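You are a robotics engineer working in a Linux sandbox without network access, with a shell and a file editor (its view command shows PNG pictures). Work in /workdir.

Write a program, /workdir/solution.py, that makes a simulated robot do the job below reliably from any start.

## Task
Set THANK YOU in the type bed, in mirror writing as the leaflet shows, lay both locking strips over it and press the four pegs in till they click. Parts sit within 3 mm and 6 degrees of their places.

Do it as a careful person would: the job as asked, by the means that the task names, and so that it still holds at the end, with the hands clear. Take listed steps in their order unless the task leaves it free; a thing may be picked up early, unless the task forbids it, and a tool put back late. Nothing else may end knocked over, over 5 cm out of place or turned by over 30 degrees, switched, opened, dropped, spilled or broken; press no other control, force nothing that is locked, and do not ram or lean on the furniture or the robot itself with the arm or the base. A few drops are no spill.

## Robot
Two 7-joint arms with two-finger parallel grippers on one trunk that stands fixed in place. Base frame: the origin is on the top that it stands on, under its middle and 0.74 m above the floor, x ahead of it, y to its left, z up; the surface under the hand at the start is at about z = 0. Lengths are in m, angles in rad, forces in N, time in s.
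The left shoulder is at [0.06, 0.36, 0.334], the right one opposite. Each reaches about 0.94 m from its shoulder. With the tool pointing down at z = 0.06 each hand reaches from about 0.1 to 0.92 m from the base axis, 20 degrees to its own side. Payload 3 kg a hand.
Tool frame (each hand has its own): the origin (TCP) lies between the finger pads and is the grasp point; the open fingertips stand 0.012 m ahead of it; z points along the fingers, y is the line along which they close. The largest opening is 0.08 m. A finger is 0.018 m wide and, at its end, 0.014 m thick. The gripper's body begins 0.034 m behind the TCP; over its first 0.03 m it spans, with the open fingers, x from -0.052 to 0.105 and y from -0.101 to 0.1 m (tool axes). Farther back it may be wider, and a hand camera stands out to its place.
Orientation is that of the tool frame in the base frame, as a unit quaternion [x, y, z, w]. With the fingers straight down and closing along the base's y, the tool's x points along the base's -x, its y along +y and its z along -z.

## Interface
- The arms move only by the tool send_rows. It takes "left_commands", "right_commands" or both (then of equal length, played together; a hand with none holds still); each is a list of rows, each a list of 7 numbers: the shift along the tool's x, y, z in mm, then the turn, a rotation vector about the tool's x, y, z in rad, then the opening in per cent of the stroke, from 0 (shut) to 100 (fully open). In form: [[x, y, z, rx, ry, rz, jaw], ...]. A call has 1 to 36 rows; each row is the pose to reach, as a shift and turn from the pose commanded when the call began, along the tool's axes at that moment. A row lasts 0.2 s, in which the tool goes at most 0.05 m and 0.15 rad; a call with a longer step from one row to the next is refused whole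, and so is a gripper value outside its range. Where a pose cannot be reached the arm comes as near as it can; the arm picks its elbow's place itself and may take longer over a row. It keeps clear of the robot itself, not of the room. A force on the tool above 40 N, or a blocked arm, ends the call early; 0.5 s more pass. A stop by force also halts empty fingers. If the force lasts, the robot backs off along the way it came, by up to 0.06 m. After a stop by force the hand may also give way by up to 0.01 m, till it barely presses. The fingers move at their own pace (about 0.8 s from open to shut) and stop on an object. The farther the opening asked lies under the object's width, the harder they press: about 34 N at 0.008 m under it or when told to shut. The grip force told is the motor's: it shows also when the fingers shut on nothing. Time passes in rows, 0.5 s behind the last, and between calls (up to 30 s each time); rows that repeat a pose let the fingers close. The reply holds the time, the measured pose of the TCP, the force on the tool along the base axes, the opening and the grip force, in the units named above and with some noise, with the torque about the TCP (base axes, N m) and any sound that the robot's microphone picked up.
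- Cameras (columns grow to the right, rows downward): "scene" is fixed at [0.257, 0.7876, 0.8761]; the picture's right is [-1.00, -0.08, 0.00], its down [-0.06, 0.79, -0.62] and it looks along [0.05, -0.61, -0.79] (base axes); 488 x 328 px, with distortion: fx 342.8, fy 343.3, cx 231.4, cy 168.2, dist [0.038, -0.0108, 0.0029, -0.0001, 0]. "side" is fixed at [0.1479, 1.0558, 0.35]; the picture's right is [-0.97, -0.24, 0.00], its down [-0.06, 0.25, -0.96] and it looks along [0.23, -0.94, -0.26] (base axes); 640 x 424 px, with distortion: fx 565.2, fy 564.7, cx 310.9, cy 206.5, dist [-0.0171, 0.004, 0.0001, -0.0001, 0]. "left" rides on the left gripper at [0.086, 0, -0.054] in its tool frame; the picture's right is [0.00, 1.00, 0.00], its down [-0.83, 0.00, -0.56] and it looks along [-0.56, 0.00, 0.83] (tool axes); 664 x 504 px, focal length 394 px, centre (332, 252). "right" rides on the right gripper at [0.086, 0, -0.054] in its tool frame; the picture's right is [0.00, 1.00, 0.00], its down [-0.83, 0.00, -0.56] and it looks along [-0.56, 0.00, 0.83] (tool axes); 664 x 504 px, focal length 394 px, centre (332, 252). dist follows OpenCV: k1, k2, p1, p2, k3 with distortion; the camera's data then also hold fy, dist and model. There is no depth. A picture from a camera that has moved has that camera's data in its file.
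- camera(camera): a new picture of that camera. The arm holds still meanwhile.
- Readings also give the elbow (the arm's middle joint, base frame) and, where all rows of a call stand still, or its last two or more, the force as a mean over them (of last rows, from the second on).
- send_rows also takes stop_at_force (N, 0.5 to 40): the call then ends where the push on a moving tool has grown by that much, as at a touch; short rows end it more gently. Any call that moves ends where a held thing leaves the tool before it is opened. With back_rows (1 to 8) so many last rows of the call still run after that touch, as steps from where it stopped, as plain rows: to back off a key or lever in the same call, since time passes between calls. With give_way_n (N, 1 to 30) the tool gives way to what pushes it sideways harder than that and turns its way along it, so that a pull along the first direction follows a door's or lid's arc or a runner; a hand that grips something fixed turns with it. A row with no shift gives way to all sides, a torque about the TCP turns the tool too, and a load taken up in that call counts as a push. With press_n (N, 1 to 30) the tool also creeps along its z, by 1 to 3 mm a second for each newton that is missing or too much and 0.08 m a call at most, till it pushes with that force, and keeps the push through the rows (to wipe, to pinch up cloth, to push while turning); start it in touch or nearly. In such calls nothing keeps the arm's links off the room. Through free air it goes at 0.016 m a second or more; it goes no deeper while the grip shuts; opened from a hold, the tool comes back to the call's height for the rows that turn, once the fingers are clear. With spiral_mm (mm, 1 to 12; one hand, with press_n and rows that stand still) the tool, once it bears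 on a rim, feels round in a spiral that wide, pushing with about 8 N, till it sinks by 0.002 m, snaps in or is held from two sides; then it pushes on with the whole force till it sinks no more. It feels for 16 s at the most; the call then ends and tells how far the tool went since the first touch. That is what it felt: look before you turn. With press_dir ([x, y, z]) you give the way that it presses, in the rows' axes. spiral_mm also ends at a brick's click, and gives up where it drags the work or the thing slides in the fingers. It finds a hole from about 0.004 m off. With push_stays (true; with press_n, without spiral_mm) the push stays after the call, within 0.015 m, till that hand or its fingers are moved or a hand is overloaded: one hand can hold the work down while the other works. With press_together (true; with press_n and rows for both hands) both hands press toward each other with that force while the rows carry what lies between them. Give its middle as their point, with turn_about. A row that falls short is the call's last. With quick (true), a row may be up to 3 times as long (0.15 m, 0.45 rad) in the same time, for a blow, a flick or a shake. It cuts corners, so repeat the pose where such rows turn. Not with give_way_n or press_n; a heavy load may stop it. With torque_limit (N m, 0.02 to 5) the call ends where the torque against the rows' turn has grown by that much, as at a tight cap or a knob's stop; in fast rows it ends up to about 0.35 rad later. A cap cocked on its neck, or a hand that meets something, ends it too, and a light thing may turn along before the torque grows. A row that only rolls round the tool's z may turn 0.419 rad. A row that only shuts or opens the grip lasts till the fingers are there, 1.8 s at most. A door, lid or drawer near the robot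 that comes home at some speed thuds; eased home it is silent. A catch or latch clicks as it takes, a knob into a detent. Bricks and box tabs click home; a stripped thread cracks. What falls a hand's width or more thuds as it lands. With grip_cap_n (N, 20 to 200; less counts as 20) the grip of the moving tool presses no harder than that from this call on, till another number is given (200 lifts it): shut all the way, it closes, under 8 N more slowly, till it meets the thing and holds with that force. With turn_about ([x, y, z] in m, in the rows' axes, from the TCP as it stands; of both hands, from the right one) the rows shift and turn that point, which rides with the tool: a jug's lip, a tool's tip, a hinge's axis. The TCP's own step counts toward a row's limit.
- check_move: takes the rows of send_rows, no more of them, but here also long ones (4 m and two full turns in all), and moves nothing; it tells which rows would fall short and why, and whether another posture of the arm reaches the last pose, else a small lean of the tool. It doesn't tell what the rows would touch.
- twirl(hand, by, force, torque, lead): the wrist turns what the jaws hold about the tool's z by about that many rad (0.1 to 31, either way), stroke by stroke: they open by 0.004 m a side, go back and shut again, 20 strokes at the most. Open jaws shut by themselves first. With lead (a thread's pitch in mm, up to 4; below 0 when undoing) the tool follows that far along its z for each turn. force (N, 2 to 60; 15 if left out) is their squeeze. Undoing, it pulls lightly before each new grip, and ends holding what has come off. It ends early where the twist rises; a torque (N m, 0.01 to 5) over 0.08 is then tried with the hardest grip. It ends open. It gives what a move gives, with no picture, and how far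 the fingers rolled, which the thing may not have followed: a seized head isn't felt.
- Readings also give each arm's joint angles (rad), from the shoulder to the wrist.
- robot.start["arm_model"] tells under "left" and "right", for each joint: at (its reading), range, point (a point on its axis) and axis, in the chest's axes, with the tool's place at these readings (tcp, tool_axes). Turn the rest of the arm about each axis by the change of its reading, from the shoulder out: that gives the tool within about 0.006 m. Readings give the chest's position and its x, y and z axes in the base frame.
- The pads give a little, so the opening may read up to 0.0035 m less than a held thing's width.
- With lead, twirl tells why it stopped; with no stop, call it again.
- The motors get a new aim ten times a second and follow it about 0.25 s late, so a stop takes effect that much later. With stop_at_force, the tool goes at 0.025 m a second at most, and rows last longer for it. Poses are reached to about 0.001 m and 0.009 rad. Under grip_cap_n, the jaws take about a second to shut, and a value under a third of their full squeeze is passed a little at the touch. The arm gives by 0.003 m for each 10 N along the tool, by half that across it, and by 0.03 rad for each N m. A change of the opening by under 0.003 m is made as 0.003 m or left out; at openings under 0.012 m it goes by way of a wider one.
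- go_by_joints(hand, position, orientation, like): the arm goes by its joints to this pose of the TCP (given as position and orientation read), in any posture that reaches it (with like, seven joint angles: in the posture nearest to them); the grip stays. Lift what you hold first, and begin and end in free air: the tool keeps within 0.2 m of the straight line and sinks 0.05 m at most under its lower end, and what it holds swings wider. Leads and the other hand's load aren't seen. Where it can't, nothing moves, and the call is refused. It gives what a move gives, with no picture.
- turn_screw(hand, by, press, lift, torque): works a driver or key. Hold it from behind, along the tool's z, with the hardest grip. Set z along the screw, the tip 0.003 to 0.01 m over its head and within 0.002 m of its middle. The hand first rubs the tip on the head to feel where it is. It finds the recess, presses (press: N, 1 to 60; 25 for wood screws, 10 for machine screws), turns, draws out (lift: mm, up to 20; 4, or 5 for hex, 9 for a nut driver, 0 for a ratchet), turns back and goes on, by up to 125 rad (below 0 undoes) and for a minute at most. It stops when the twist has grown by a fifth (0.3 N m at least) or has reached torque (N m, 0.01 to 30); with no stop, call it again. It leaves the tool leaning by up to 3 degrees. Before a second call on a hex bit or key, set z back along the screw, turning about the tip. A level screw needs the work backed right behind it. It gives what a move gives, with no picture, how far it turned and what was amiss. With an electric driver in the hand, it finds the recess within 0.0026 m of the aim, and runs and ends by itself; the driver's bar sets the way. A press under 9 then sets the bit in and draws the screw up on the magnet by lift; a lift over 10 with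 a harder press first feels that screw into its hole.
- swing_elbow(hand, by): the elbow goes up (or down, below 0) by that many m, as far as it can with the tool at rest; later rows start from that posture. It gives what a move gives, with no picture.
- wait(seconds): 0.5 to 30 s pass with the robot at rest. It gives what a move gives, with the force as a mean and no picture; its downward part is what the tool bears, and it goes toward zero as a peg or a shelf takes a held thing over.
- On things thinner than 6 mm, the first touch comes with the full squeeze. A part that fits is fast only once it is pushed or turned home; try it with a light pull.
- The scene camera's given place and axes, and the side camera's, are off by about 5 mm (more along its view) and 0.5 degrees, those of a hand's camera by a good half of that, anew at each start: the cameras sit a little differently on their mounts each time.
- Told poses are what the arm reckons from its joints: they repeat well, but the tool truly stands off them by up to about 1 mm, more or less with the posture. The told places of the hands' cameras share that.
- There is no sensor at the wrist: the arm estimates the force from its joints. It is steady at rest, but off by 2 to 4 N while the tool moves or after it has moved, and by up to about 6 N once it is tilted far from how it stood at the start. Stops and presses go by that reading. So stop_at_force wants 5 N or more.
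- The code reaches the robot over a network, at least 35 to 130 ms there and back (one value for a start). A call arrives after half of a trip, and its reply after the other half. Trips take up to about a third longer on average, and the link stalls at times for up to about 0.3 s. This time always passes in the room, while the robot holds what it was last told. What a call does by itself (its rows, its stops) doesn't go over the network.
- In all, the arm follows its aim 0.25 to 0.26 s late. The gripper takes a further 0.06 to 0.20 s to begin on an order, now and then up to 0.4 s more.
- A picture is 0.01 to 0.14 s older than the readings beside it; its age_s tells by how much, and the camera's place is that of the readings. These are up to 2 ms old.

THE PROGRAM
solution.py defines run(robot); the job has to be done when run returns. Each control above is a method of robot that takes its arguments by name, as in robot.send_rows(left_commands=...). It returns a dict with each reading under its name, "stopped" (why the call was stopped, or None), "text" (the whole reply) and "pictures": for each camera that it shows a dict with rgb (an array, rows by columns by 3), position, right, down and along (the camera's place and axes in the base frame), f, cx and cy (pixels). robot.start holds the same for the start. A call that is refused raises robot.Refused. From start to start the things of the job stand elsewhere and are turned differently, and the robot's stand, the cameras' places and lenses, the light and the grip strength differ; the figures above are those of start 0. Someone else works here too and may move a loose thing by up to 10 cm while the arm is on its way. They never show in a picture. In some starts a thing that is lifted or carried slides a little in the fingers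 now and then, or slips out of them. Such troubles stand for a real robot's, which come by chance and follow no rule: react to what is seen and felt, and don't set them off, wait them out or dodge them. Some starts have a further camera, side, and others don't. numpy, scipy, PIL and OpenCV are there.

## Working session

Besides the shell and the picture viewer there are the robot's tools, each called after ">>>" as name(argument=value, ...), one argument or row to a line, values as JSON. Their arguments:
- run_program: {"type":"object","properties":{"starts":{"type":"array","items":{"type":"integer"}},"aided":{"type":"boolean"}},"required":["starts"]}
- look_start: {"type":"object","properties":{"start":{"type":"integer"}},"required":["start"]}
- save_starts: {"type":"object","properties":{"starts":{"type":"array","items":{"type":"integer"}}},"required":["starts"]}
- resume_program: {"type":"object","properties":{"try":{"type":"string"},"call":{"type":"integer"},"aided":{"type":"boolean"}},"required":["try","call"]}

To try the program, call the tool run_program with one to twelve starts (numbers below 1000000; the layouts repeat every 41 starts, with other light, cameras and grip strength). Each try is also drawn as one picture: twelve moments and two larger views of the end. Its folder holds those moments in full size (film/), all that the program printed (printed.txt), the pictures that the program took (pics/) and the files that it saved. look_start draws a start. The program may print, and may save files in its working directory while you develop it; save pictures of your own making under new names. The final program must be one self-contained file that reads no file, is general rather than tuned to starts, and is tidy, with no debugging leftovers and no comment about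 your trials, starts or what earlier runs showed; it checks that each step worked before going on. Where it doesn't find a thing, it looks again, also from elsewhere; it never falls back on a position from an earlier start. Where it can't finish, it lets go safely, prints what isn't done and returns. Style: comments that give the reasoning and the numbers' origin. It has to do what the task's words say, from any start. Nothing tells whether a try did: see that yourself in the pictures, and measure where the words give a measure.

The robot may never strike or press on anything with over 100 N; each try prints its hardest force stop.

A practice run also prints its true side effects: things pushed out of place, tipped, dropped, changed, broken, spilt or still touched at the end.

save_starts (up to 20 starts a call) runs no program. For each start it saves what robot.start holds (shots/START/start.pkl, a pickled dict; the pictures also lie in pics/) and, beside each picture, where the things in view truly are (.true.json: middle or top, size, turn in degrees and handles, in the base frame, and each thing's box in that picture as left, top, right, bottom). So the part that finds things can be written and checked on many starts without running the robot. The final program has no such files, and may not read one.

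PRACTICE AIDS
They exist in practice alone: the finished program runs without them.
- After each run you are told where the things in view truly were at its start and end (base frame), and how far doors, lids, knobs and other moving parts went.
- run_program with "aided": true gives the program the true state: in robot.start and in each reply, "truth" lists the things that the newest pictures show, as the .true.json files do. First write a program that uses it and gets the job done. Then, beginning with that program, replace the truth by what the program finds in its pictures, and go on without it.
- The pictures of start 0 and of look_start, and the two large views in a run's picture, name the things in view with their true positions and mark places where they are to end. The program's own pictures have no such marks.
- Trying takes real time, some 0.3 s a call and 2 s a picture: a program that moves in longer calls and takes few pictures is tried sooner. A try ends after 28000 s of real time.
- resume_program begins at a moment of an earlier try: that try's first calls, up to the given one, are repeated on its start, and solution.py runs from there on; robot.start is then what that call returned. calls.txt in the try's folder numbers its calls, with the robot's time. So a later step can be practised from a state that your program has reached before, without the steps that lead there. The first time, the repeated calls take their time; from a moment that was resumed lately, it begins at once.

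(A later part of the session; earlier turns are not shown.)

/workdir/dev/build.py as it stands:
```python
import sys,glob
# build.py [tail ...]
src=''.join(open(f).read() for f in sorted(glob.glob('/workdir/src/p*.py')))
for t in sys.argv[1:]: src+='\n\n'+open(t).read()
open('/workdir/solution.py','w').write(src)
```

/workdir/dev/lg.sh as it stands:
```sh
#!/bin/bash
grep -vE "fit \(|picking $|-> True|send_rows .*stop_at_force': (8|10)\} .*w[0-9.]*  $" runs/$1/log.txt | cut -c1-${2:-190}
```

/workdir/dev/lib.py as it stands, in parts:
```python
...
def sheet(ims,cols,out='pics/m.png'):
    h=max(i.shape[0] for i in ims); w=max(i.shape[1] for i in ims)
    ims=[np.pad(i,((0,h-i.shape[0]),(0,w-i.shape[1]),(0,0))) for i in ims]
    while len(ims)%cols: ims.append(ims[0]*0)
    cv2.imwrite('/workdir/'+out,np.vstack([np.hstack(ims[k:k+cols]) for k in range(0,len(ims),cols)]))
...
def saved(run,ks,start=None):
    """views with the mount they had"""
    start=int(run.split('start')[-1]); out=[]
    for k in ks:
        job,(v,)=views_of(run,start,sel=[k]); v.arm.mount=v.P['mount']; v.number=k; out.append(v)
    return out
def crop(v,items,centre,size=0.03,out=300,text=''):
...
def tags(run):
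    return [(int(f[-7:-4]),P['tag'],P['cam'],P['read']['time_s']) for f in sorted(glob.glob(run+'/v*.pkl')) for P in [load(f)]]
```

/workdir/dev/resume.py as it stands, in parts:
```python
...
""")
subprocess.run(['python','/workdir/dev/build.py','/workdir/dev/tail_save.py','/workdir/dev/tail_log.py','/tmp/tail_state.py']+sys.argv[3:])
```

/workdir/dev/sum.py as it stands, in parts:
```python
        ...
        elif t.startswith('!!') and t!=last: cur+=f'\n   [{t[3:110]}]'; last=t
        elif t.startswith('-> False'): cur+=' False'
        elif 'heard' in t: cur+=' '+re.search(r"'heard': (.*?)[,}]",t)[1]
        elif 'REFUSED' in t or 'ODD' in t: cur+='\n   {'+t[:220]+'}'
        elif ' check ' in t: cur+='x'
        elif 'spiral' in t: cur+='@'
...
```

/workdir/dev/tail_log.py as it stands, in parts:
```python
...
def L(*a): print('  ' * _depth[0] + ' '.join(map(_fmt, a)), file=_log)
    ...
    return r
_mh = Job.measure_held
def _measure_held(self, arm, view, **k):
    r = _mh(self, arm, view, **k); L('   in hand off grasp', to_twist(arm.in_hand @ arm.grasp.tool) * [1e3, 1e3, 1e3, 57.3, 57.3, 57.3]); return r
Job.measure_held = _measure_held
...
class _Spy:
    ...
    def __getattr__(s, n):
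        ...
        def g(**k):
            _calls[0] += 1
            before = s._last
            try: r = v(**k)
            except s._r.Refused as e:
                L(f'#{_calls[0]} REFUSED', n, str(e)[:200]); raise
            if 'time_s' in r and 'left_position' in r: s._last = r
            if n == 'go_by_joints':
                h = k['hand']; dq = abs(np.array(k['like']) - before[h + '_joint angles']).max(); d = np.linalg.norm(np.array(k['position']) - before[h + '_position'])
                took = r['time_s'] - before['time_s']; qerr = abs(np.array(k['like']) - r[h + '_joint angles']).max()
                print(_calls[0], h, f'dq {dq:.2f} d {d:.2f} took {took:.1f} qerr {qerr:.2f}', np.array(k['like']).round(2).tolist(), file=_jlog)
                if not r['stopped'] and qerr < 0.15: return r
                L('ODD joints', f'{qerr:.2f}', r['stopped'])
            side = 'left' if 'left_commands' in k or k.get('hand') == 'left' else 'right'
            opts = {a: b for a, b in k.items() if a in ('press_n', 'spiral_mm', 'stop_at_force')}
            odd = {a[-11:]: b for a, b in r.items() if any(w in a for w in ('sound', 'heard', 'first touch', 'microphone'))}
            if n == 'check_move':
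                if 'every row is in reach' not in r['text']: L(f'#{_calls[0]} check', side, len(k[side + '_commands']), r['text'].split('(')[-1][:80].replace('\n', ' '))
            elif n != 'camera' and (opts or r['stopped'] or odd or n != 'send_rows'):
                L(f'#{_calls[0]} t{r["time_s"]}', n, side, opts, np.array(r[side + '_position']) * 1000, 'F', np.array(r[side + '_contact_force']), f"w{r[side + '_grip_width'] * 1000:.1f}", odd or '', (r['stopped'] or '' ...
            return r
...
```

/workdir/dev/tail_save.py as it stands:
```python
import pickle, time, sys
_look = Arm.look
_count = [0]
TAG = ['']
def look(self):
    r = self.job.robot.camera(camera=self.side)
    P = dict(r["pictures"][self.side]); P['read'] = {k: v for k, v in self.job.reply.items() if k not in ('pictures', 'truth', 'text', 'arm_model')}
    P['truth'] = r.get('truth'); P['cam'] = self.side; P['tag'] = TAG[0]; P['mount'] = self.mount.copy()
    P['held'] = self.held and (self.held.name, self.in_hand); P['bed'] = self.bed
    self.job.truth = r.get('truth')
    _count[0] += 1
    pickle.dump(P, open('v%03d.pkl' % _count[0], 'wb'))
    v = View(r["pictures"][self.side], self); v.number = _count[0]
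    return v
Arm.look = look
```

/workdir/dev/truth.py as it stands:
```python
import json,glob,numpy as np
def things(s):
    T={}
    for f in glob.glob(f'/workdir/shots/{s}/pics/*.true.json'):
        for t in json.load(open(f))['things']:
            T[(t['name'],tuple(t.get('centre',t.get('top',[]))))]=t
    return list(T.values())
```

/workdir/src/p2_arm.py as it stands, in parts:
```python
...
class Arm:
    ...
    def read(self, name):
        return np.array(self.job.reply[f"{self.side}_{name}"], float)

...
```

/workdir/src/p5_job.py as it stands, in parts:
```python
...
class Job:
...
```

```bash
cd /workdir && python - <<'E'
s=open('dev/tail_log.py').read()
s=s.replace("""    r = _mh(self, arm, view, **k); L('   in hand off grasp', to_twist""","""    r = _mh(self, arm, view, **k); L('   in hand', view, 'ok' if r else 'UNSEEN', 'off grasp', to_twist""")
s=s.replace("""_mh = Job.measure_held""","""_best_fit = best_fit
def best_fit(fits):
    r = _best_fit(fits); who = sys._getframe(1).f_code.co_name
    if who in ('best', 'press') and r.pose is not None: L('   best', who, r)
    return r
_mh = Job.measure_held""")
s=s.replace("""            before = s._last
""","""            before = s._last; cpu = time.process_time() - s.__dict__.get('_cpu', 0)
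            if cpu > 8: L(f'#{_calls[0]} CPU {cpu:.0f}')
""").replace("""            if 'time_s' in r and 'left_position' in r: s._last = r
""","""            finally: s._cpu = time.process_time()
            if 'time_s' in r and 'left_position' in r: s._last = r
""").replace("took {took:.1f} qerr","took {took - cpu:.1f} qerr")
open('dev/tail_log.py','w').write(s)
s=open('dev/sum.py').read()
s=s.replace("""        elif t.startswith('-> False')""","""        elif 'UNSEEN' in t: cur+=' UNSEEN'
        elif ' CPU ' in t: cur+=' cpu'+t.split()[-1]
        elif t.startswith('-> False')""").replace("elif 'REFUSED' in t or 'ODD' in t: cur+='\\n   {'+t[:220]+'}'","elif 'REFUSED' in t: cur+='R'\n        elif 'ODD' in t: cur+='o' if 'None' in t else '\\n   {'+t[:220]+'}'")
open('dev/sum.py','w').write(s)
E
python dev/sum.py 022; export OMP_NUM_THREADS=1; (timeout 500 python dev/mock.py 1 0 0 1 24 22 10 7 39 34 > /tmp/m1.txt 2>&1 &) ; timeout 500 python dev/mock.py 1 0.02 2 3 5 29 38 11 12; cat /tmp/m1.txt
```

```text
== 022_start19 ['804', '1243.3'] Done: THANK YOU is set, both strips lie over it and all four pegs clicked.
 SURVEY#22 |T#70 l |H#95 l~RRR l@ |A#159 l@ |N#186 r@ |K#215 lo |Y#241 r |O#266 r@ |U#293 r~
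   [Setback the right hand has no free way to [0.1 0.2 0.1]]~
   [Setback the right hand has no free way to [0.1 0.2 0.1]]~ r@ INSPECT#340 |long#346 r |short#378 r INSPECT#404 |peg#409 rsk~ rlo l 'snap' |peg#469 rup~ llo r 'snap' |peg#530 lup~ llo r@ PRESS#592
   {#598 t874.1 send_rows right {'stop_at_force': 38} [314.6 199.1  62.8] F [-0.9  2.4 -0.2] w4.2  the force on the tool passed its limit at 50 N (the readings} False
   [Lost a peg did not stay in its place] SEARCH#600 EXAMINE#604 EXAMINE#616o EXAMINE#643 EXAMINE#662 lsk~ llo r@@ PRESS#733
   {#736 t1130.5 send_rows right {'stop_at_force': 25} [317.8 200.5  62.7] F [0.3 4.5 1.3] w0.0  the force on the tool passed its limit at 40 N (the readings} 'snap'
   {#739 t1137.6 send_rows right {'stop_at_force': 38} [316.4 201.5  58.6] F [-1.3  2.5 -0.1] w0.0  the force on the tool passed its limit at 41 N (the readings} |peg#741
   [Lost a peg is no longer where it was] SEARCH#749 EXAMINE#753 llooo r@ PRESS#796 'snap' INSPECT#801
2 OK t771 cpu23 J167 P166 Pcali6 Psurv11 R229 Pinsp3 | J arm:18 J hand:17 J other:37 R arm:10 J load:15 | ~A ~K ~Y ~U MOVE short ~peg 
3 OK t835 cpu24 J181 P173 Pcali6 Psurv12 R248 Pinsp3 | J arm:13 J hand:14 J other:-0@97 R arm:5@277 J load:14 | ~T ~N ~K ~Y ~O ~peg ~peg 
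5 OK t850 cpu26 J199 P192 Pcali6 Psurv11 R232 Pinsp3 Psear22 | J arm:7@169 J hand:15 J other:-10@154 R arm:6@168 J load:14 | ~A ~Y ~O ~U MOVE peg [a peg is no longer where it was] SEARCHpeg MOVE peg SLIP peg [a peg slipped out of the left hand] SEARCHpeg [a peg is no longer where it was] SEARCHpeg 
29 OK t607 cpu16 J135 P144 Pcali6 Psurv11 R178 Pinsp3 | J arm:7@138 J hand:2@235 J other:-10@150 R arm:7@140 J load:14 | MOVE K 
38 OK t796 cpu21 J178 P172 Pcali6 Psurv12 R235 Psear3 Pinsp3 | J arm:13 J hand:-0@4 J other:20 R arm:11 J load:15 | ~T ~H ~K ~U SLIP U [block U slipped out of the left hand] SEARCHU MOVE short ~U ~short 
11 OK t681 cpu16 J147 P153 Pcali6 Psurv12 R198 Pinsp3 | J arm:7@86 J hand:4@86 J other:31 R arm:7@89 J load:14 | ~T ~peg 
12 OK t679 cpu17 J149 P157 Pcali6 Psurv10 R215 Pinsp3 | J arm:18 J hand:15 J other:42 R arm:13 J load:14 | ~K ~Y [the left hand missed the long strip] ~long 
0 OK t799 cpu23 J190 P170 Pcali6 Psurv13 R238 Pinsp3 | J arm:19 J hand:15 J other:25 R arm:17 J load:14 | ~Y ~O ~U ~peg ~peg ~peg 
1 OK t846 cpu27 J184 P175 Pcali6 Psurv14 R248 Pinsp3 | J arm:16 J hand:10 J other:4@357 R arm:10 J load:14 | ~H ~A ~K ~U ~peg ~peg ~peg 
24 OK t664 cpu16 J143 P154 Pcali6 Psurv13 R198 Pinsp3 | J arm:31 J hand:8 J other:51 R arm:19 J load:14 | ~U ~peg 
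22 OK t781 cpu26 J181 P163 Pcali6 Psurv14 R218 Pinsp3 | J arm:5@374 J hand:15 J other:-11@386 R arm:5@376 J load:14 | ~T ~K ~O ~peg 
10 OK t767 cpu22 J182 P161 Pcali6 Psurv12 R218 Pinsp3 | J arm:21 J hand:14 J other:25 R arm:10 J load:14 | ~T ~N ~peg ~peg 
7 OK t688 cpu17 J147 P156 Pcali6 Psurv11 R208 Pinsp3 | J arm:4@78 J hand:2@346 J other:29 R arm:4@80 J load:14 | ~U ~long ~short 
```

```bash
cd /workdir && sleep 45; cat /tmp/m1.txt | tail -2; python dev/build.py dev/tail_save.py dev/tail_log.py && python -c "import solution"
```

```text
10 OK t767 cpu22 J182 P161 Pcali6 Psurv12 R218 Pinsp3 | J arm:21 J hand:14 J other:25 R arm:10 J load:14 | ~T ~N ~peg ~peg 
7 OK t688 cpu17 J147 P156 Pcali6 Psurv11 R208 Pinsp3 | J arm:4@78 J hand:2@346 J other:29 R arm:4@80 J load:14 | ~U ~long ~short 
```

>>> run_program(
  starts=[24,22,7,29],
)

```text
start 24: the program ran to its end; ended at 745 s after 540 calls; force stops 0; side effects: none; picture: runs/024_start24/film.png
truly, at the start (base frame, m): letter t block middle [0.445, 0.213, 0.019], turned -3.0 degrees; letter h block middle [0.134, 0.179, 0.019], turned -122.0 degrees; letter a block middle [0.24, -0.074, 0.019], turned 76.0 degrees; letter n block middle [0.299, -0.094, 0.019], turned 7.0 degrees; letter k block middle [0.303, 0.247, 0.019], turned -27.0 degrees; long locking strip middle [0.48, 0.443, 0.004], turned -88.0 degrees; letter y block middle [0.443, -0.122, 0.019], turned 135.0 degrees; letter o block middle [0.367, 0.308, 0.019], turned 152.0 degrees; letter u block middle [0.343, -0.264, 0.019], turned 91.0 degrees; short locking strip middle [0.411, 0.108, 0.004], turned 114.0 degrees; locking peg middle [0.075, -0.015, 0.009], turned 167.0 degrees; locking peg middle [0.384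, 0.212, 0.009], turned 179.0 degrees; locking peg middle [0.191, -0.075, 0.009], turned 13.0 degrees; locking peg middle [0.131, -0.095, 0.009], turned 88.0 degrees; leaflet middle [0.614, 0.1, 0.133], turned -90.0 degrees; letter l block middle [0.23, -0.145, 0.019], turned -110.0 degrees
truly, at the end (base frame, m): letter t block middle [0.289, 0.04, 0.031], turned -90.0 degrees; letter h block middle [0.289, 0.07, 0.031], turned -90.0 degrees; letter a block middle [0.289, 0.1, 0.031], turned -90.0 degrees; letter n block middle [0.289, 0.13, 0.031], turned 90.0 degrees; letter k block middle [0.289, 0.16, 0.031], turned -90.0 degrees; long locking strip middle [0.289, 0.1, 0.03], turned 90.0 degrees; letter y block middle [0.231, 0.07, 0.031], turned -90.0 degrees; letter o block middle [0.231, 0.1, 0.031], turned 90.0 degrees; letter u block middle [0.231, 0.13, 0.031], turned -90.0 degrees; short locking strip middle [0.231, 0.1, 0.03], turned 90.0 degrees; locking peg middle [0.231, 0.04, 0.034], turned 106.0 degrees; locking peg middle [0.289, 0.19, 0.035], turned 80.0 degrees; locking peg middle [0.289, 0.01, 0.034], turned 103.0 degrees; locking peg middle [0.231, 0.16, 0.034], turned 85.0 degrees; letter e block middle [0.235, 0.41, 0.019], turned -75.0 degrees
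Done: THANK YOU is set, both strips lie over it and all four pegs clicked.

start 22: the program ran to its end; ended at 906 s after 612 calls; force stops 0; side effects: none; picture: runs/024_start22/film.png
truly, at the start (base frame, m): letter t block middle [0.504, 0.311, 0.019], turned -93.0 degrees; letter h block middle [0.264, 0.012, 0.019], turned 3.0 degrees; letter a block middle [0.449, 0.208, 0.019], turned -7.0 degrees; letter n block middle [0.205, 0.143, 0.019], turned 106.0 degrees; letter k block middle [0.164, 0.261, 0.019], turned 171.0 degrees; long locking strip middle [0.368, 0.506, 0.004], turned 109.0 degrees; letter y block middle [0.367, -0.187, 0.019], turned 54.0 degrees; letter o block middle [0.18, 0.44, 0.019], turned -111.0 degrees; letter u block middle [0.334, -0.139, 0.019], turned -96.0 degrees; short locking strip middle [0.451, 0.102, 0.004], turned 147.0 degrees; locking peg middle [0.511, -0.032, 0.009], turned 163.0 degrees; locking peg middle [0.09, 0.003, 0.009], turned 156.0 degrees; locking peg middle [0.174, -0.125, 0.009], turned 2.0 degrees; locking peg middle [0.337, -0.065, 0.009], turned 28.0 degrees; leaflet middle [0.652, 0.192, 0.133], turned -92.0 degrees; letter l block middle [0.28, -0.045, 0.019], turned -110.0 degrees
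truly, at the end (base frame, m): letter t block middle [0.339, 0.14, 0.031], turned -90.0 degrees; letter h block middle [0.339, 0.17, 0.031], turned 90.0 degrees; letter a block middle [0.339, 0.2, 0.031], turned -90.0 degrees; letter n block middle [0.339, 0.23, 0.031], turned 90.0 degrees; letter k block middle [0.339, 0.26, 0.031], turned -90.0 degrees; long locking strip middle [0.339, 0.199, 0.03], turned -90.0 degrees; letter y block middle [0.281, 0.17, 0.031], turned -90.0 degrees; letter o block middle [0.281, 0.2, 0.031], turned 90.0 degrees; letter u block middle [0.281, 0.23, 0.031], turned -90.0 degrees; short locking strip middle [0.281, 0.2, 0.03], turned -90.0 degrees; locking peg middle [0.339, 0.11, 0.034], turned 100.0 degrees; locking peg middle [0.281, 0.14, 0.034], turned -75.0 degrees; locking peg middle [0.281, 0.26, 0.034], turned 80.0 degrees; locking peg middle [0.339, 0.29, 0.034], turned 88.0 degrees; letter e block middle [0.285, 0.51, 0.019], turned -75.0 degrees
Done: THANK YOU is set, both strips lie over it and all four pegs clicked.

start 7: the program ran to its end; ended at 1654 s after 1057 calls; force stops 0; side effects: none; picture: runs/024_start7/film.png
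truly, at the start (base frame, m): letter t block middle [0.301, 0.327, 0.019], turned 171.0 degrees; letter h block middle [0.506, -0.179, 0.019], turned 157.0 degrees; letter a block middle [0.469, 0.35, 0.019], turned -98.0 degrees; letter n block middle [0.189, 0.048, 0.019], turned -14.0 degrees; letter k block middle [0.509, 0.188, 0.019], turned -174.0 degrees; long locking strip middle [0.076, 0.209, 0.004], turned 5.0 degrees; letter y block middle [0.339, -0.132, 0.019], turned -140.0 degrees; letter o block middle [0.328, 0.255, 0.019], turned 86.0 degrees; letter u block middle [0.238, -0.255, 0.019], turned 64.0 degrees; short locking strip middle [0.413, 0.153, 0.004], turned 93.0 degrees; locking peg middle [0.161, -0.007, 0.009], turned 139.0 degrees; locking peg middle [0.489, -0.07, 0.009], turned -49.0 degrees; locking peg middle [0.465, 0.063, 0.009], turned -72.0 degrees; locking peg middle [0.283, -0.206, 0.009], turned -169.0 degrees; letter e block middle [0.285, 0.41, 0.019], turned -75.0 degrees; leaflet middle [0.664, 0.1, 0.133], turned -90.0 degrees
truly, at the end (base frame, m): letter t block middle [0.339, 0.04, 0.031], turned -90.0 degrees; letter h block middle [0.339, 0.07, 0.031], turned -90.0 degrees; letter a block middle [0.339, 0.1, 0.031], turned -90.0 degrees; letter n block middle [0.339, 0.13, 0.031], turned 90.0 degrees; letter k block middle [0.339, 0.16, 0.031], turned -90.0 degrees; long locking strip middle [0.339, 0.1, 0.03], turned 90.0 degrees; letter y block middle [0.281, 0.07, 0.031], turned -90.0 degrees; letter o block middle [0.281, 0.1, 0.031], turned 90.0 degrees; letter u block middle [0.281, 0.13, 0.031], turned -90.0 degrees; short locking strip middle [0.281, 0.101, 0.03], turned 90.0 degrees; locking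 peg middle [0.31, 0.048, 0.031], turned 10.0 degrees; locking peg middle [0.339, 0.01, 0.034], turned 106.0 degrees; locking peg middle [0.281, 0.16, 0.034], turned 107.0 degrees; locking peg middle [0.339, 0.19, 0.035], turned 87.0 degrees; letter e block middle [0.285, 0.41, 0.019], turned -75.0 degrees
Not done (a peg is not in its place: no hand can get at a peg). Still to be set: a peg.

start 29: the program ran to its end; ended at 773 s after 553 calls; force stops 0; side effects: none; picture: runs/024_start29/film.png
truly, at the start (base frame, m): letter t block middle [0.472, 0.232, 0.019], turned 53.0 degrees; letter h block middle [0.214, -0.128, 0.019], turned 146.0 degrees; letter a block middle [0.321, 0.359, 0.019], turned -141.0 degrees; letter n block middle [0.268, -0.067, 0.019], turned 95.0 degrees; letter k block middle [0.203, 0.094, 0.019], turned 176.0 degrees; long locking strip middle [0.447, 0.465, 0.004], turned 30.0 degrees; letter y block middle [0.223, -0.244, 0.019], turned 103.0 degrees; letter o block middle [0.455, 0.326, 0.019], turned 20.0 degrees; letter u block middle [0.498, 0.01, 0.019], turned -7.0 degrees; short locking strip middle [0.318, 0.257, 0.004], turned -6.0 degrees; locking peg middle [0.402, -0.266, 0.009], turned -57.0 degrees; locking peg middle [0.368, -0.188, 0.009], turned -62.0 degrees; locking peg middle [0.453, 0.092, 0.009], turned -46.0 degrees; locking peg middle [0.394, -0.035, 0.009], turned -3.0 degrees; leaflet middle [0.639, 0.112, 0.133], turned -89.0 degrees; letter e block middle [0.285, 0.41, 0.019], turned -75.0 degrees
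truly, at the end (base frame, m): letter t block middle [0.339, 0.04, 0.031], turned -90.0 degrees; letter h block middle [0.339, 0.07, 0.031], turned 90.0 degrees; letter a block middle [0.339, 0.1, 0.031], turned -90.0 degrees; letter n block middle [0.339, 0.13, 0.031], turned 90.0 degrees; letter k block middle [0.339, 0.16, 0.031], turned -90.0 degrees; long locking strip middle [0.34, 0.1, 0.03], turned -90.0 degrees; letter y block middle [0.281, 0.07, 0.031], turned -90.0 degrees; letter o block middle [0.281, 0.1, 0.031], turned -90.0 degrees; letter u block middle [0.281, 0.13, 0.031], turned -90.0 degrees; short locking strip middle [0.281, 0.099, 0.03], turned 90.0 degrees; locking peg middle [0.281, 0.16, 0.034], turned 100.0 degrees; locking peg middle [0.281, 0.04, 0.034], turned -85.0 degrees; locking peg middle [0.339, 0.19, 0.034], turned -93.0 degrees; locking peg middle [0.339, 0.01, 0.034], turned -92.0 degrees; letter e block middle [0.285, 0.41, 0.019], turned -75.0 degrees
Done: THANK YOU is set, both strips lie over it and all four pegs clicked.
```

```bash
cd /workdir; python dev/sum.py 024
```

```text
== 024_start22 ['609', '906.2'] Done: THANK YOU is set, both strips lie over it and all four pegs clicked.
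 SURVEY#20RRo |T#73 l~ lo@ |H#119 r |A#144 l |N#171 r |K#197 l~ r |Y#247 r |O#271 l~R r@ |U#329 r@ INSPECT#356 |long#362 l |short#386 r INSPECT#411 |peg#416 lloo r 'snap' |peg#456 lloo r 'snap' |peg#500 lloo r 'snap' |peg#542 lsk~ rloo l 'snap' INSPECT#608
== 024_start24 ['540', '745.1'] Done: THANK YOU is set, both strips lie over it and all four pegs clicked.
 SURVEY#20o |T#54 l |H#80 r@ |A#109o r |N#134 r |K#157 r |Y#182 r@ |O#209 l@ |U#237 l~ r INSPECT#286 |long#291 l |short#317 r INSPECT#346 |peg#351 lloo r 'snap' |peg#390 lloo r 'snap' |peg#432 lloo r 'snap' |peg#472 lsk~ lloo r 'snap' INSPECT#533
== 024_start29 ['551', '772.9'] Done: THANK YOU is set, both strips lie over it and all four pegs clicked.
 SURVEY#20 |T#46 l |H#70 l |A#96 rR
   [Setback the left hand did not get there: it fell short]~ l@ |N#154 l@ |K#181 r@ |Y#210Rx l~ UNSEEN l@ |O#273o l |U#299 l@ INSPECT#326 |long#328 l |short#353 r INSPECT#384o |peg#390 rloo l 'snap' |peg#430 rlo l 'snap' |peg#471 lloo r 'snap' |peg#509 rloo l 'snap' INSPECT#549
== 024_start7 ['1055', '1654.1'] Not done (a peg is not in its place: no hand can get at a peg). Still to be set: a peg.
 SURVEY#20 |T#55 l~R r@ |H#109 r |A#135 l@ |N#164 r
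   {ODD joints 1.21 stopped (right hand): the held thing left the tool; the commanded pose is now the measured one}
   [Lost block N slipped out of the right hand] SEARCH#180 EXAMINE#185o lsk~o rloo lo@ |K#266 r |Y#292 r |O#318 r@ |U#343R l~ l@ INSPECT#397 |long#399 rsk~ r |short#445 lsk~ lo INSPECT#493 |peg#495 lloo r@ PRESS#534 'snap' |peg#543 llo
   {#558 t836.0 send_rows left {} [151.8   1.4  65.9] F [-0.3  0.3 -1.1] w0.0  the held thing left the tool; the commanded pose is now the}
   [Lost a peg slipped out of the left hand] SEARCH#559 EXAMINE#564 rup~ llo
   {ODD joints 0.08 stopped (left hand): the held thing left the tool; the commanded pose is now the measured one}
   [Lost a peg slipped out of the left hand] SEARCH#611 EXAMINE#613o
   [Unreachable no hand can get at a peg] EMPTY_HANDS#626
   [Setback a peg is not in its place: no hand can get at a peg] |peg#626 lloo r 'snap' |peg#668 rlo~ cpu10 llo~ cpu11 llo~ cpu11 llo~ cpu11 llo~ cpu11 llo~ cpu10 llo~ cpu11 llo~ cpu11 llo~ cpu11 llo~ cpu10 llo~ cpu11 llo~ cpu11 EMPTY_HANDS#899
   [Setback a peg is not in its place: None] INSPECT#899oo |peg#935 lloo r 'snap' |peg#972o
   [Lost a peg is no longer where it was] SEARCH#977 EXAMINE#979
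   [Unreachable no hand can get at a peg] EMPTY_HANDS#994
   [Setback a peg is not in its place: no hand can get at a peg] INSPECT#994ooo |peg#1032 SEARCH#1032 EXAMINE#1037o
   [Unreachable no hand can get at a peg] EMPTY_HANDS#1050
   [Setback a peg is not in its place: no hand can get at a peg] INSPECT#1050o
```

```bash
cd /workdir && dev/lg.sh 024_start7 170 | awk '/#543 bring/,/#730/' | grep -v "best best" | head -120
```

```text
#543 bring  peg <[90. 29. 34.] [-0.  0.  0.]>
  #543 pick  peg<[160.   -7.7   9. ] [-40.9   0.   90. ]> <[90. 29. 34.] [-0.  0.  0.]>
      -> (left, Grasp(lower w8 <[ -5.   0. -11.] [-0.  0. 90.]>)) 0.0s
    #543 park right array
    #550 measure  view88 peg<[160.   -7.7   9. ] [-40.9   0.   90. ]>
    #556 grip left peg<[160.3  -6.7   9. ] [-41.6   0.   90. ]> Grasp(lower w8 <[ -5.   0. -11.] [-0.  0. 90.]>) <[-11.6  -0.1   4.7] [ -0.1   0.1 -89.9]>
    #558 t836.0 send_rows left {} [151.8   1.4  65.9] F [-0.3  0.3 -1.1] w0.0  the held thing left the tool; the commanded pose is now the 
    !! Lost a peg slipped out of the left hand
  #559 search  peg [0.2 0.  0.1]
    #559 park left array
    #564 examine  peg view89 [317.  196.6]
      #564 park left array
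      #567 park right array
      -> <[140.3  16.    9. ] [-44.9   0.   90. ]> 
    -> peg<[140.3  16.    9. ] [-44.9   0.   90. ]> 
  #572 pick  peg<[140.3  16.    9. ] [-44.9   0.   90. ]> <[90. 29. 34.] [-0.  0.  0.]>
      -> (right, Grasp(upper w18 <[-5.   0.  10.5] [180.   0. -90.]>)) 0.1s
    #572 park left array
    #579 measure  view92 peg<[140.3  16.    9. ] [-44.9   0.   90. ]>
    #585 grip right peg<[140.7  15.1   9. ] [-45.8   0.   90. ]> Grasp(upper w18 <[-5.   0.  10.5] [180.   0. -90.]>) <[-10.3  -0.3   4.8] [180.    0.1 -90.3]>
    -> right 
  #587 put_down  right <[90. 29. 34.] [-0.  0.  0.]>
    #587 resting  right
      -> <[193.9  16.5   9. ] [-134.9    0.    90. ]> 0.1s
    #593 t890.9 send_rows right {'stop_at_force': 6} [186.7   8.7  13.7] F [ 0.6  1.  -0.1] w16.5  the force on the tool changed by as much as was asked; the c
  #595 pick  peg<[193.9  16.5   9. ] [-134.9    0.    90. ]> <[90. 29. 34.] [-0.  0.  0.]>
      -> (left, Grasp(lower w8 <[ -5.   0. -11.] [-0.  0. 90.]>)) 0.0s
    #595 park right array
    #602 measure  view94 peg<[193.9  16.5   9. ] [-134.9    0.    90. ]>
    #607 grip left peg<[191.8  16.3   9. ] [-135.1    0.    90. ]> Grasp(lower w8 <[ -5.   0. -11.] [-0.  0. 90.]>) <[-11.1   0.2   5. ] [  0.2   0.1 -90. ]>
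    -> left 
  #609 hand_over  left <[90. 29. 34.] [-0.  0.  0.]>
    #609 meeting  left
      -> (<[420.   0. 110.] [-90.   0. 135.]>, Grasp(top w18 <[ 0.   0.  14.5] [ 180.    0. -180.]>)) 0.0s
    ODD joints 0.08 stopped (left hand): the held thing left the tool; the commanded pose is now the measured one
    #610 t915.1 go_by_joints left {} [295.8  47.8  88. ] F [1.2 1.4 0. ] w0.0  the held thing left the tool; the commanded pose is now the 
    !! Lost a peg slipped out of the left hand
  #611 search  peg [0.3 0.  0.1]
    #613 examine  peg view95 [345.5 266.8]
      #619 park left array
      ODD joints 0.18 None
      #625 t940.0 go_by_joints right {} [324.4  10.  138.2] F [ 2.1 -0.6  1.3] w28.5  
      search_pose (95, 96, 97, 98, 99) peg [345.5 266.8] Fit(<[309.6  48.3  30.6] [111.  -65.6 -79. ]> 0.66 331) 2.1s
      -> <[309.6  48.3  30.6] [111.  -65.6 -79. ]> 
    -> peg<[309.6  48.3  30.6] [111.  -65.6 -79. ]> 
  #626 pick  peg<[309.6  48.3  30.6] [111.  -65.6 -79. ]> <[90. 29. 34.] [-0.  0.  0.]>
      !! Unreachable no hand can get at a peg
    !! Unreachable no hand can get at a peg
  #626 empty_hands  <[90. 29. 34.] [-0.  0.  0.]>
  !! Setback a peg is not in its place: no hand can get at a peg
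#626 bring  peg <[-60. -29.  34.] [-0.  0.  0.]>
  #626 pick  peg<[464.4  62.6   9. ] [107.6   0.   90. ]> <[-60. -29.  34.] [-0.  0.  0.]>
      -> (left, Grasp(lower w8 <[ -8.5   1.5 -11. ] [-10.   0.  90.]>)) 0.1s
    #626 park right array
    #633 measure  view101 peg<[464.4  62.6   9. ] [107.6   0.   90. ]>
    #639 grip left peg<[464.  64.   9.] [108.   0.  90.]> Grasp(lower w8 <[ -8.5   1.5 -11. ] [-10.   0.  90.]>) <[-10.3  -0.1   8.8] [ -0.   -9.8 -89.8]>
    -> left 
  #641 hand_over  left <[-60. -29.  34.] [-0.  0.  0.]>
    #641 meeting  left
      -> (<[420.   0. 110.] [-90.   0. 135.]>, Grasp(top w18 <[ 0.   0.  14.5] [ 170.    0. -180.]>)) 0.0s
    ODD joints 0.19 None
    #645 t974.9 go_by_joints right {} [420.2 -69.7 166.7] F [ 1.8 -0.9  1.1] w28.5  
    #651 grip right peg<[464.  64.   9.] [108.   0.  90.]> Grasp(top w18 <[ 0.   0.  14.5] [ 170.    0. -180.]>) <[ 0.5  0.4 14.5] [ 170.2    0.1 -179.6]>
    -> right 
  #654 set_part  right <[-60. -29.  34.] [10.  0.  0.]>
    #654 park left array
       in hand view104 ok off grasp [ 0.5  0.7  1.3 -0.1 -0.4 -0. ]
       in hand view105 ok off grasp [ 0.1  0.3  1.2 -0.2 -0.3  0. ]
    #666 t1006.2 send_rows right {'press_n': 28, 'spiral_mm': 4} [280.7 159.5  46.2] F [ 1.  -1.   0.6] w16.5 {'first touch': [0.0001, 0.0003, -0.0096], 'heard': 'snap'} 
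#668 bring  peg <[ 60. -29.  34.] [-0.  0.  0.]>
  #668 pick  peg<[488.9 -70.8   9. ] [131.8   0.   90. ]> <[ 60. -29.  34.] [-0.  0.  0.]>
      -> (right, Grasp(lower w8 <[ -5.   0. -11.] [-0.  0. 90.]>)) 0.1s
    #673 measure  view106 peg<[488.9 -70.8   9. ] [131.8   0.   90. ]>
    #679 grip right peg<[488.5 -70.7   9. ] [131.8   0.   90. ]> Grasp(lower w8 <[ -5.   0. -11.] [-0.  0. 90.]>) <[-10.7   0.3   4.2] [ -0.2   0.  -89.9]>
    -> right 
  #681 put_down  right <[ 60. -29.  34.] [-0.  0.  0.]>
    #681 resting  right
      -> <[494.3 -88.3   9. ] [-44.9   0.   90. ]> 9.6s
    #682 CPU 10
    #686 t1043.3 send_rows right {'stop_at_force': 6} [486.6 -80.8  13.2] F [1.4 0.2 0.5] w6.5  
  #688 pick  peg<[494.3 -88.3   9. ] [-44.9   0.   90. ]> <[ 60. -29.  34.] [-0.  0.  0.]>
      -> (left, Grasp(lower w8 <[ -5.   0. -11.] [-0.  0. 90.]>)) 0.1s
    #688 park right array
    #694 measure  view108 peg<[494.3 -88.3   9. ] [-44.9   0.   90. ]>
    #700 grip left peg<[497. -86.   9.] [-45.5   0.   90. ]> Grasp(lower w8 <[ -5.   0. -11.] [-0.  0. 90.]>) <[-10.8   0.1   4.7] [  0.1   0.3 -90. ]>
    -> left 
  #702 put_down  left <[ 60. -29.  34.] [-0.  0.  0.]>
    #702 resting  left
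      -> <[494.3 -88.3   9. ] [-44.9   0.   90. ]> 11.4s
    #703 CPU 11
    #707 t1082.5 send_rows left {'stop_at_force': 6} [486.7 -80.9  13.8] F [1.5 0.3 0.1] w6.5  
  #709 pick  peg<[494.3 -88.3   9. ] [-44.9   0.   90. ]> <[ 60. -29.  34.] [-0.  0.  0.]>
      -> (left, Grasp(lower w8 <[ -5.   0. -11.] [-0.  0. 90.]>)) 0.1s
    #713 measure  view110 peg<[494.3 -88.3   9. ] [-44.9   0.   90. ]>
    #719 grip left peg<[498.2 -84.7   9. ] [-40.4   0.   90. ]> Grasp(lower w8 <[ -5.   0. -11.] [-0.  0. 90.]>) <[-11.1   0.1   5. ] [ -0.   -0.2 -90.3]>
    -> left 
  #721 put_down  left <[ 60. -29.  34.] [-0.  0.  0.]>
    #721 resting  left
      -> <[494.3 -88.3   9. ] [-44.9   0.   90. ]> 10.8s
    #722 CPU 11
    #726 t1113.5 send_rows left {'stop_at_force': 6} [486.8 -80.7  14.1] F [-0.3  0.2  0.7] w6.8  
  #728 pick  peg<[494.3 -88.3   9. ] [-44.9   0.   90. ]> <[ 60. -29.  34.] [-0.  0.  0.]>
      -> (left, Grasp(lower w8 <[ -5.   0. -11.] [-0.  0. 90.]>)) 0.1s
    #732 measure  view112 peg<[494.3 -88.3   9. ] [-44.9   0.   90. ]>
    #738 grip left peg<[494.6 -88.8   9. ] [-44.6   0.   90. ]> Grasp(lower w8 <[ -5.   0. -11.] [-0.  0. 90.]>) <[-11.2   0.7   5.1] [ -0.4   0.4 -89.9]>
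    -> left 
  #740 put_down  left <[ 60. -29.  34.] [-0.  0.  0.]>
    #740 resting  left
      -> <[494.3 -88.3   9. ] [-44.9   0.   90. ]> 11.0s
    #741 CPU 11
    #745 t1144.9 send_rows left {'stop_at_force': 6} [486.9 -80.3  14.1] F [-0.3  0.7  0. ] w6.7  
  #747 pick  peg<[494.3 -88.3   9. ] [-44.9   0.   90. ]> <[ 60. -29.  34.] [-0.  0.  0.]>
      -> (left, Grasp(lower w8 <[ -5.   0. -11.] [-0.  0. 90.]>)) 0.1s
    #751 measure  view114 peg<[494.3 -88.3   9. ] [-44.9   0.   90. ]>
    #757 grip left peg<[494.9 -88.5   9. ] [-44.5   0.   90. ]> Grasp(lower w8 <[ -5.   0. -11.] [-0.  0. 90.]>) <[-10.3  -0.1   4.1] [ -0.2   0.  -90. ]>
    -> left 
  #759 put_down  left <[ 60. -29.  34.] [-0.  0.  0.]>
    #759 resting  left
      -> <[494.3 -88.3   9. ] [-44.9   0.   90. ]> 10.6s
    #760 CPU 11
```

View /workdir/runs/024_start7/film.png

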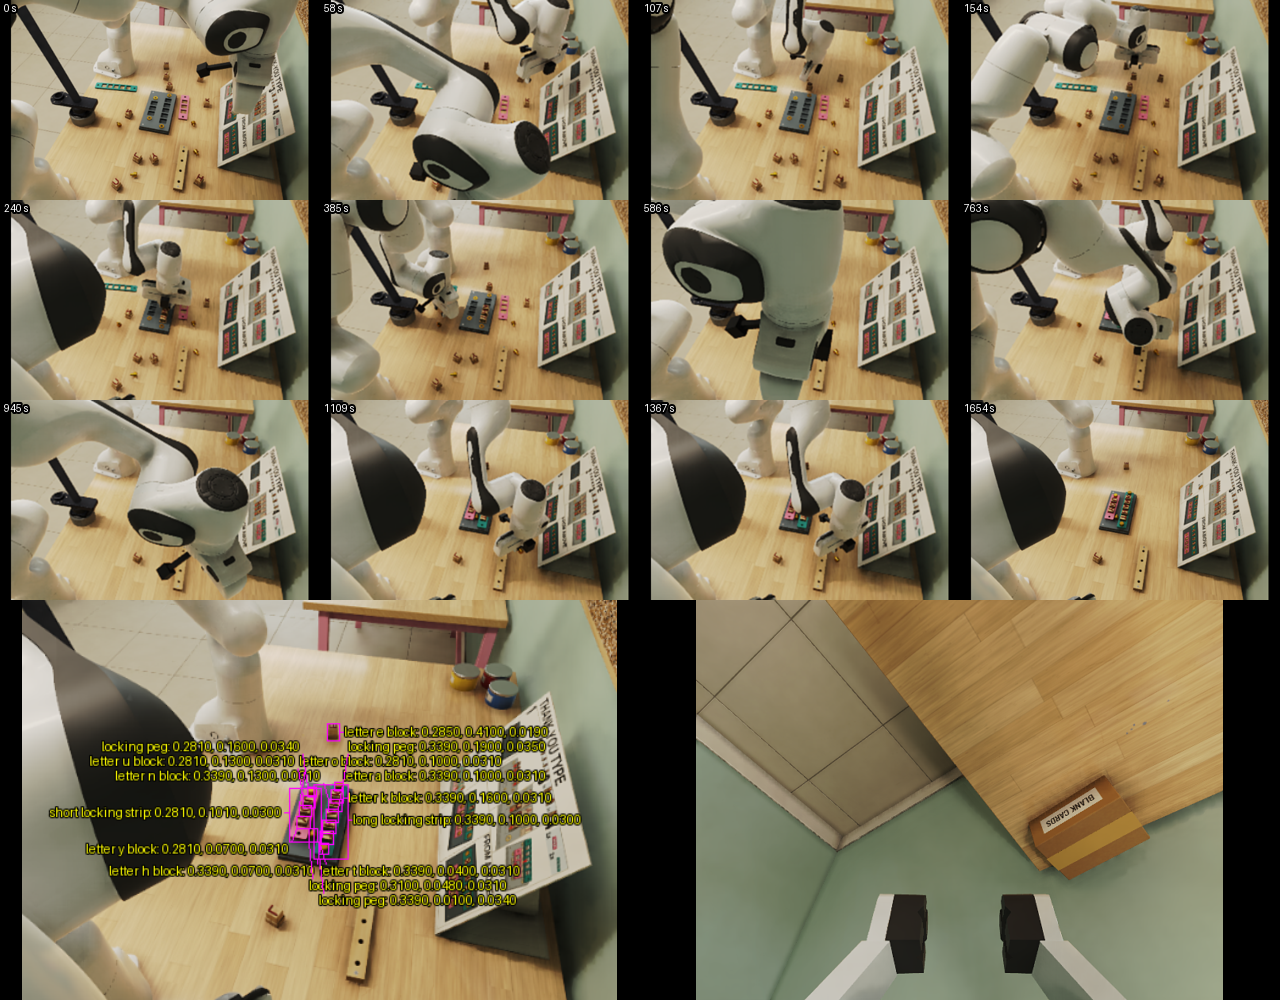

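```bash
cd /workdir && cat > /tmp/a.py <<'E'
exec(open('dev/lib.py').read())
run='runs/024_start7'
T=[t for t in tags(run) if t[1]=='examine']; print([(t[0],int(t[3])) for t in T])
vs=saved(run,[96,97,98,99]+[t[0] for t in T[-8:]])
c=np.array([0.3096,0.0483,0.0306])
sheet([crop(v,[],c,0.05,300,str(v.number)) for v in vs],4)
E
python /tmp/a.py; dev/lg.sh 024_start7 170 | awk '/#935 bring/,0' | grep -E "search_pose|!!|->|bring|measure" | head -30
```

```text
[(96, 921), (97, 924), (98, 928), (174, 1618), (175, 1622), (176, 1626)]
#935 bring  peg <[90. 29. 34.] [-0.  0.  0.]>
      -> (left, Grasp(lower w8 <[ -5.   0. -11.] [-0.  0. 90.]>)) 0.0s
    #940 measure  view145 peg<[489.6 -92.8   9. ] [-47.4   0.   90. ]>
    -> left 
      -> (<[420.   0. 110.] [-90.   0. 135.]>, Grasp(top w18 <[ 0.   0.  14.5] [ 180.    0. -180.]>)) 0.0s
    -> right 
#972 bring  peg <[ 60. -29.  34.] [-0.  0.  0.]>
      -> (left, Grasp(lower w8 <[ -5.   0. -11.] [-0.  0. 90.]>)) 0.0s
    #977 measure  view150 peg<[343.3 221.2   9. ] [-102.7    0.    90. ]>
      !! Lost a peg is no longer where it was
    !! Lost a peg is no longer where it was
      search_pose (151, 152, 153, 154, 155) peg [ 41.4 189.8] Fit(<[308.9  48.4  30.7] [102.5 -12.7 -87.8]> 0.67 324) 2.1s
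      -> <[308.9  48.4  30.7] [102.5 -12.7 -87.8]> 
    -> peg<[308.9  48.4  30.7] [102.5 -12.7 -87.8]> 
      !! Unreachable no hand can get at a peg
    !! Unreachable no hand can get at a peg
  !! Setback a peg is not in its place: no hand can get at a peg
#1032 bring  peg <[ 60. -29.  34.] [-0.  0.  0.]>
      search_pose (173, 174, 175, 176, 177) peg [156.1 320.9] Fit(<[309.1  48.3  30.4] [111.7 -77.5 -80.6]> 0.67 321) 2.1s
      -> <[309.1  48.3  30.4] [111.7 -77.5 -80.6]> 
    -> peg<[309.1  48.3  30.4] [111.7 -77.5 -80.6]> 
      !! Unreachable no hand can get at a peg
    !! Unreachable no hand can get at a peg
  !! Setback a peg is not in its place: no hand can get at a peg
```

View /workdir/pics/m.png

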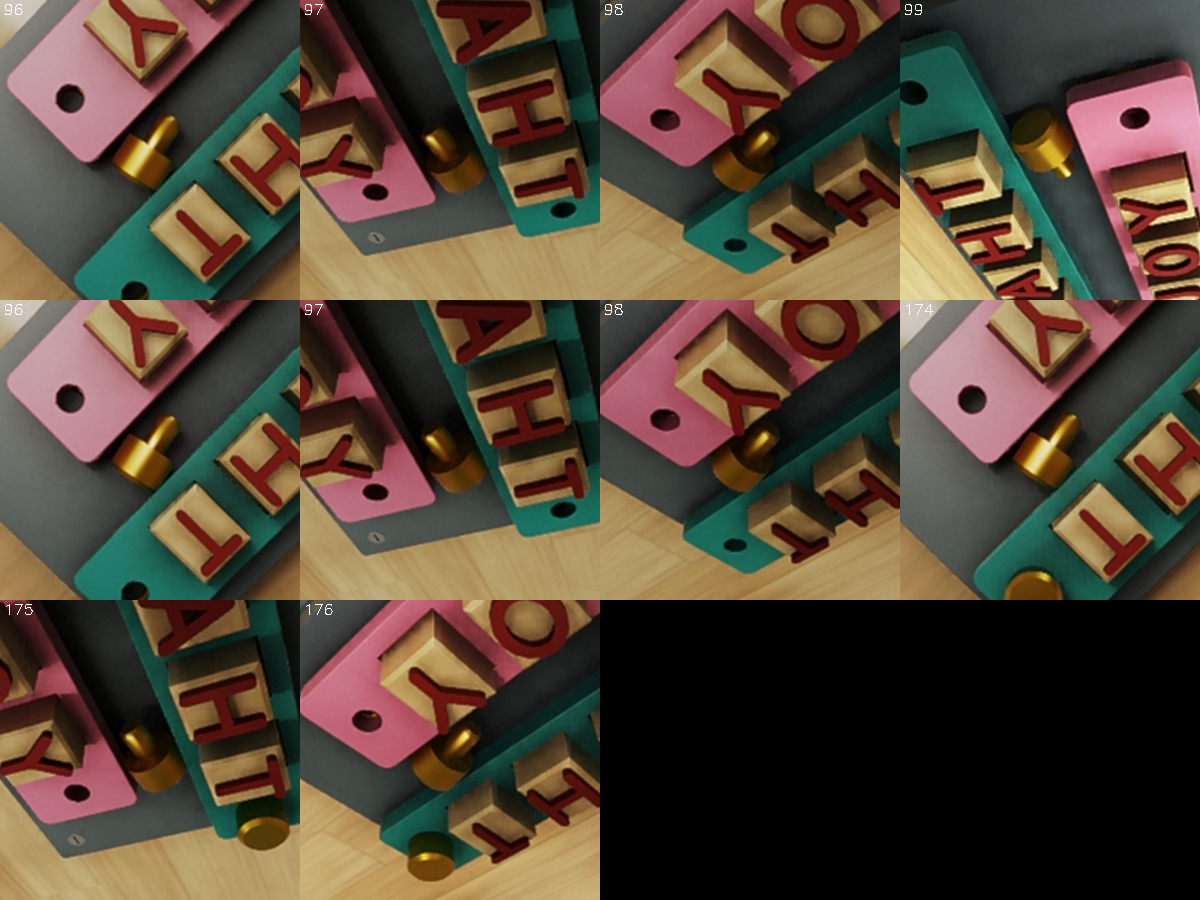

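```bash
cd /workdir && for d in runs/0{15,16,17,18,19,20,21,22,24}*; do n=$(grep -c "grip " $d/log.txt); echo "$d grips $n"; grep -E -B4 "slipped out" $d/log.txt | grep -E "grip |left the tool|send_rows|go_by" | cut -c1-150; done 2>/dev/null
```

```text
runs/015_start0 grips 7
    #168 t281.5 send_rows right {} [270.5  20.4  87.3] F [-1.5  0.3  1.6] w0.0 stopped in row 5 (right hand): the held thing left the tool 
runs/015_start1 grips 6
runs/016_start1 grips 
runs/017_start3 grips 0
runs/018_start3 grips 1
runs/019_start3 grips 26
runs/020_start0 grips 24
    #391 t555.6 send_rows left {'stop_at_force': 10} [343.1 221.6  15.3] F [-0.1 -1.9 -0.7] w38.0  
    #394 grip left peg<[342.3 222.4   9. ] [-87.8   0.   90. ]> Grasp(skew w27 <[-5.   1.5  1.2] [ -0.  -72.8  90. ]>) <[1.9 0.2 4.7] [ 73.   -0.3 -89
    #396 t561.0 send_rows left {} [343.4 221.6  65.4] F [-0.2 -2.1 -2.1] w0.0  the held thing left the tool; the commanded pose is now the 
runs/020_start1 grips 24
runs/020_start19 grips 34
runs/020_start38 grips 37
runs/021_start0 grips 
runs/022_start19 grips 26
runs/024_start22 grips 22
runs/024_start24 grips 20
runs/024_start29 grips 20
runs/024_start7 grips 38
    ODD joints 1.21 stopped (right hand): the held thing left the tool; the commanded pose is now the measured one
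    #180 t287.0 go_by_joints right {} [244.6  88.6  99.4] F [-0.6  1.2 -0.2] w0.0  the held thing left the tool; the commanded pose is now the 
    #553 t829.8 send_rows left {'stop_at_force': 10} [151.9   1.5  15. ] F [-0.1  1.5 -0.9] w18.4  
    #556 grip left peg<[160.3  -6.7   9. ] [-41.6   0.   90. ]> Grasp(lower w8 <[ -5.   0. -11.] [-0.  0. 90.]>) <[-11.6  -0.1   4.7] [ -0.1   0.1 -89
    #558 t836.0 send_rows left {} [151.8   1.4  65.9] F [-0.3  0.3 -1.1] w0.0  the held thing left the tool; the commanded pose is now the 
    ODD joints 0.08 stopped (left hand): the held thing left the tool; the commanded pose is now the measured one
    #610 t915.1 go_by_joints left {} [295.8  47.8  88. ] F [1.2 1.4 0. ] w0.0  the held thing left the tool; the commanded pose is now the 
```

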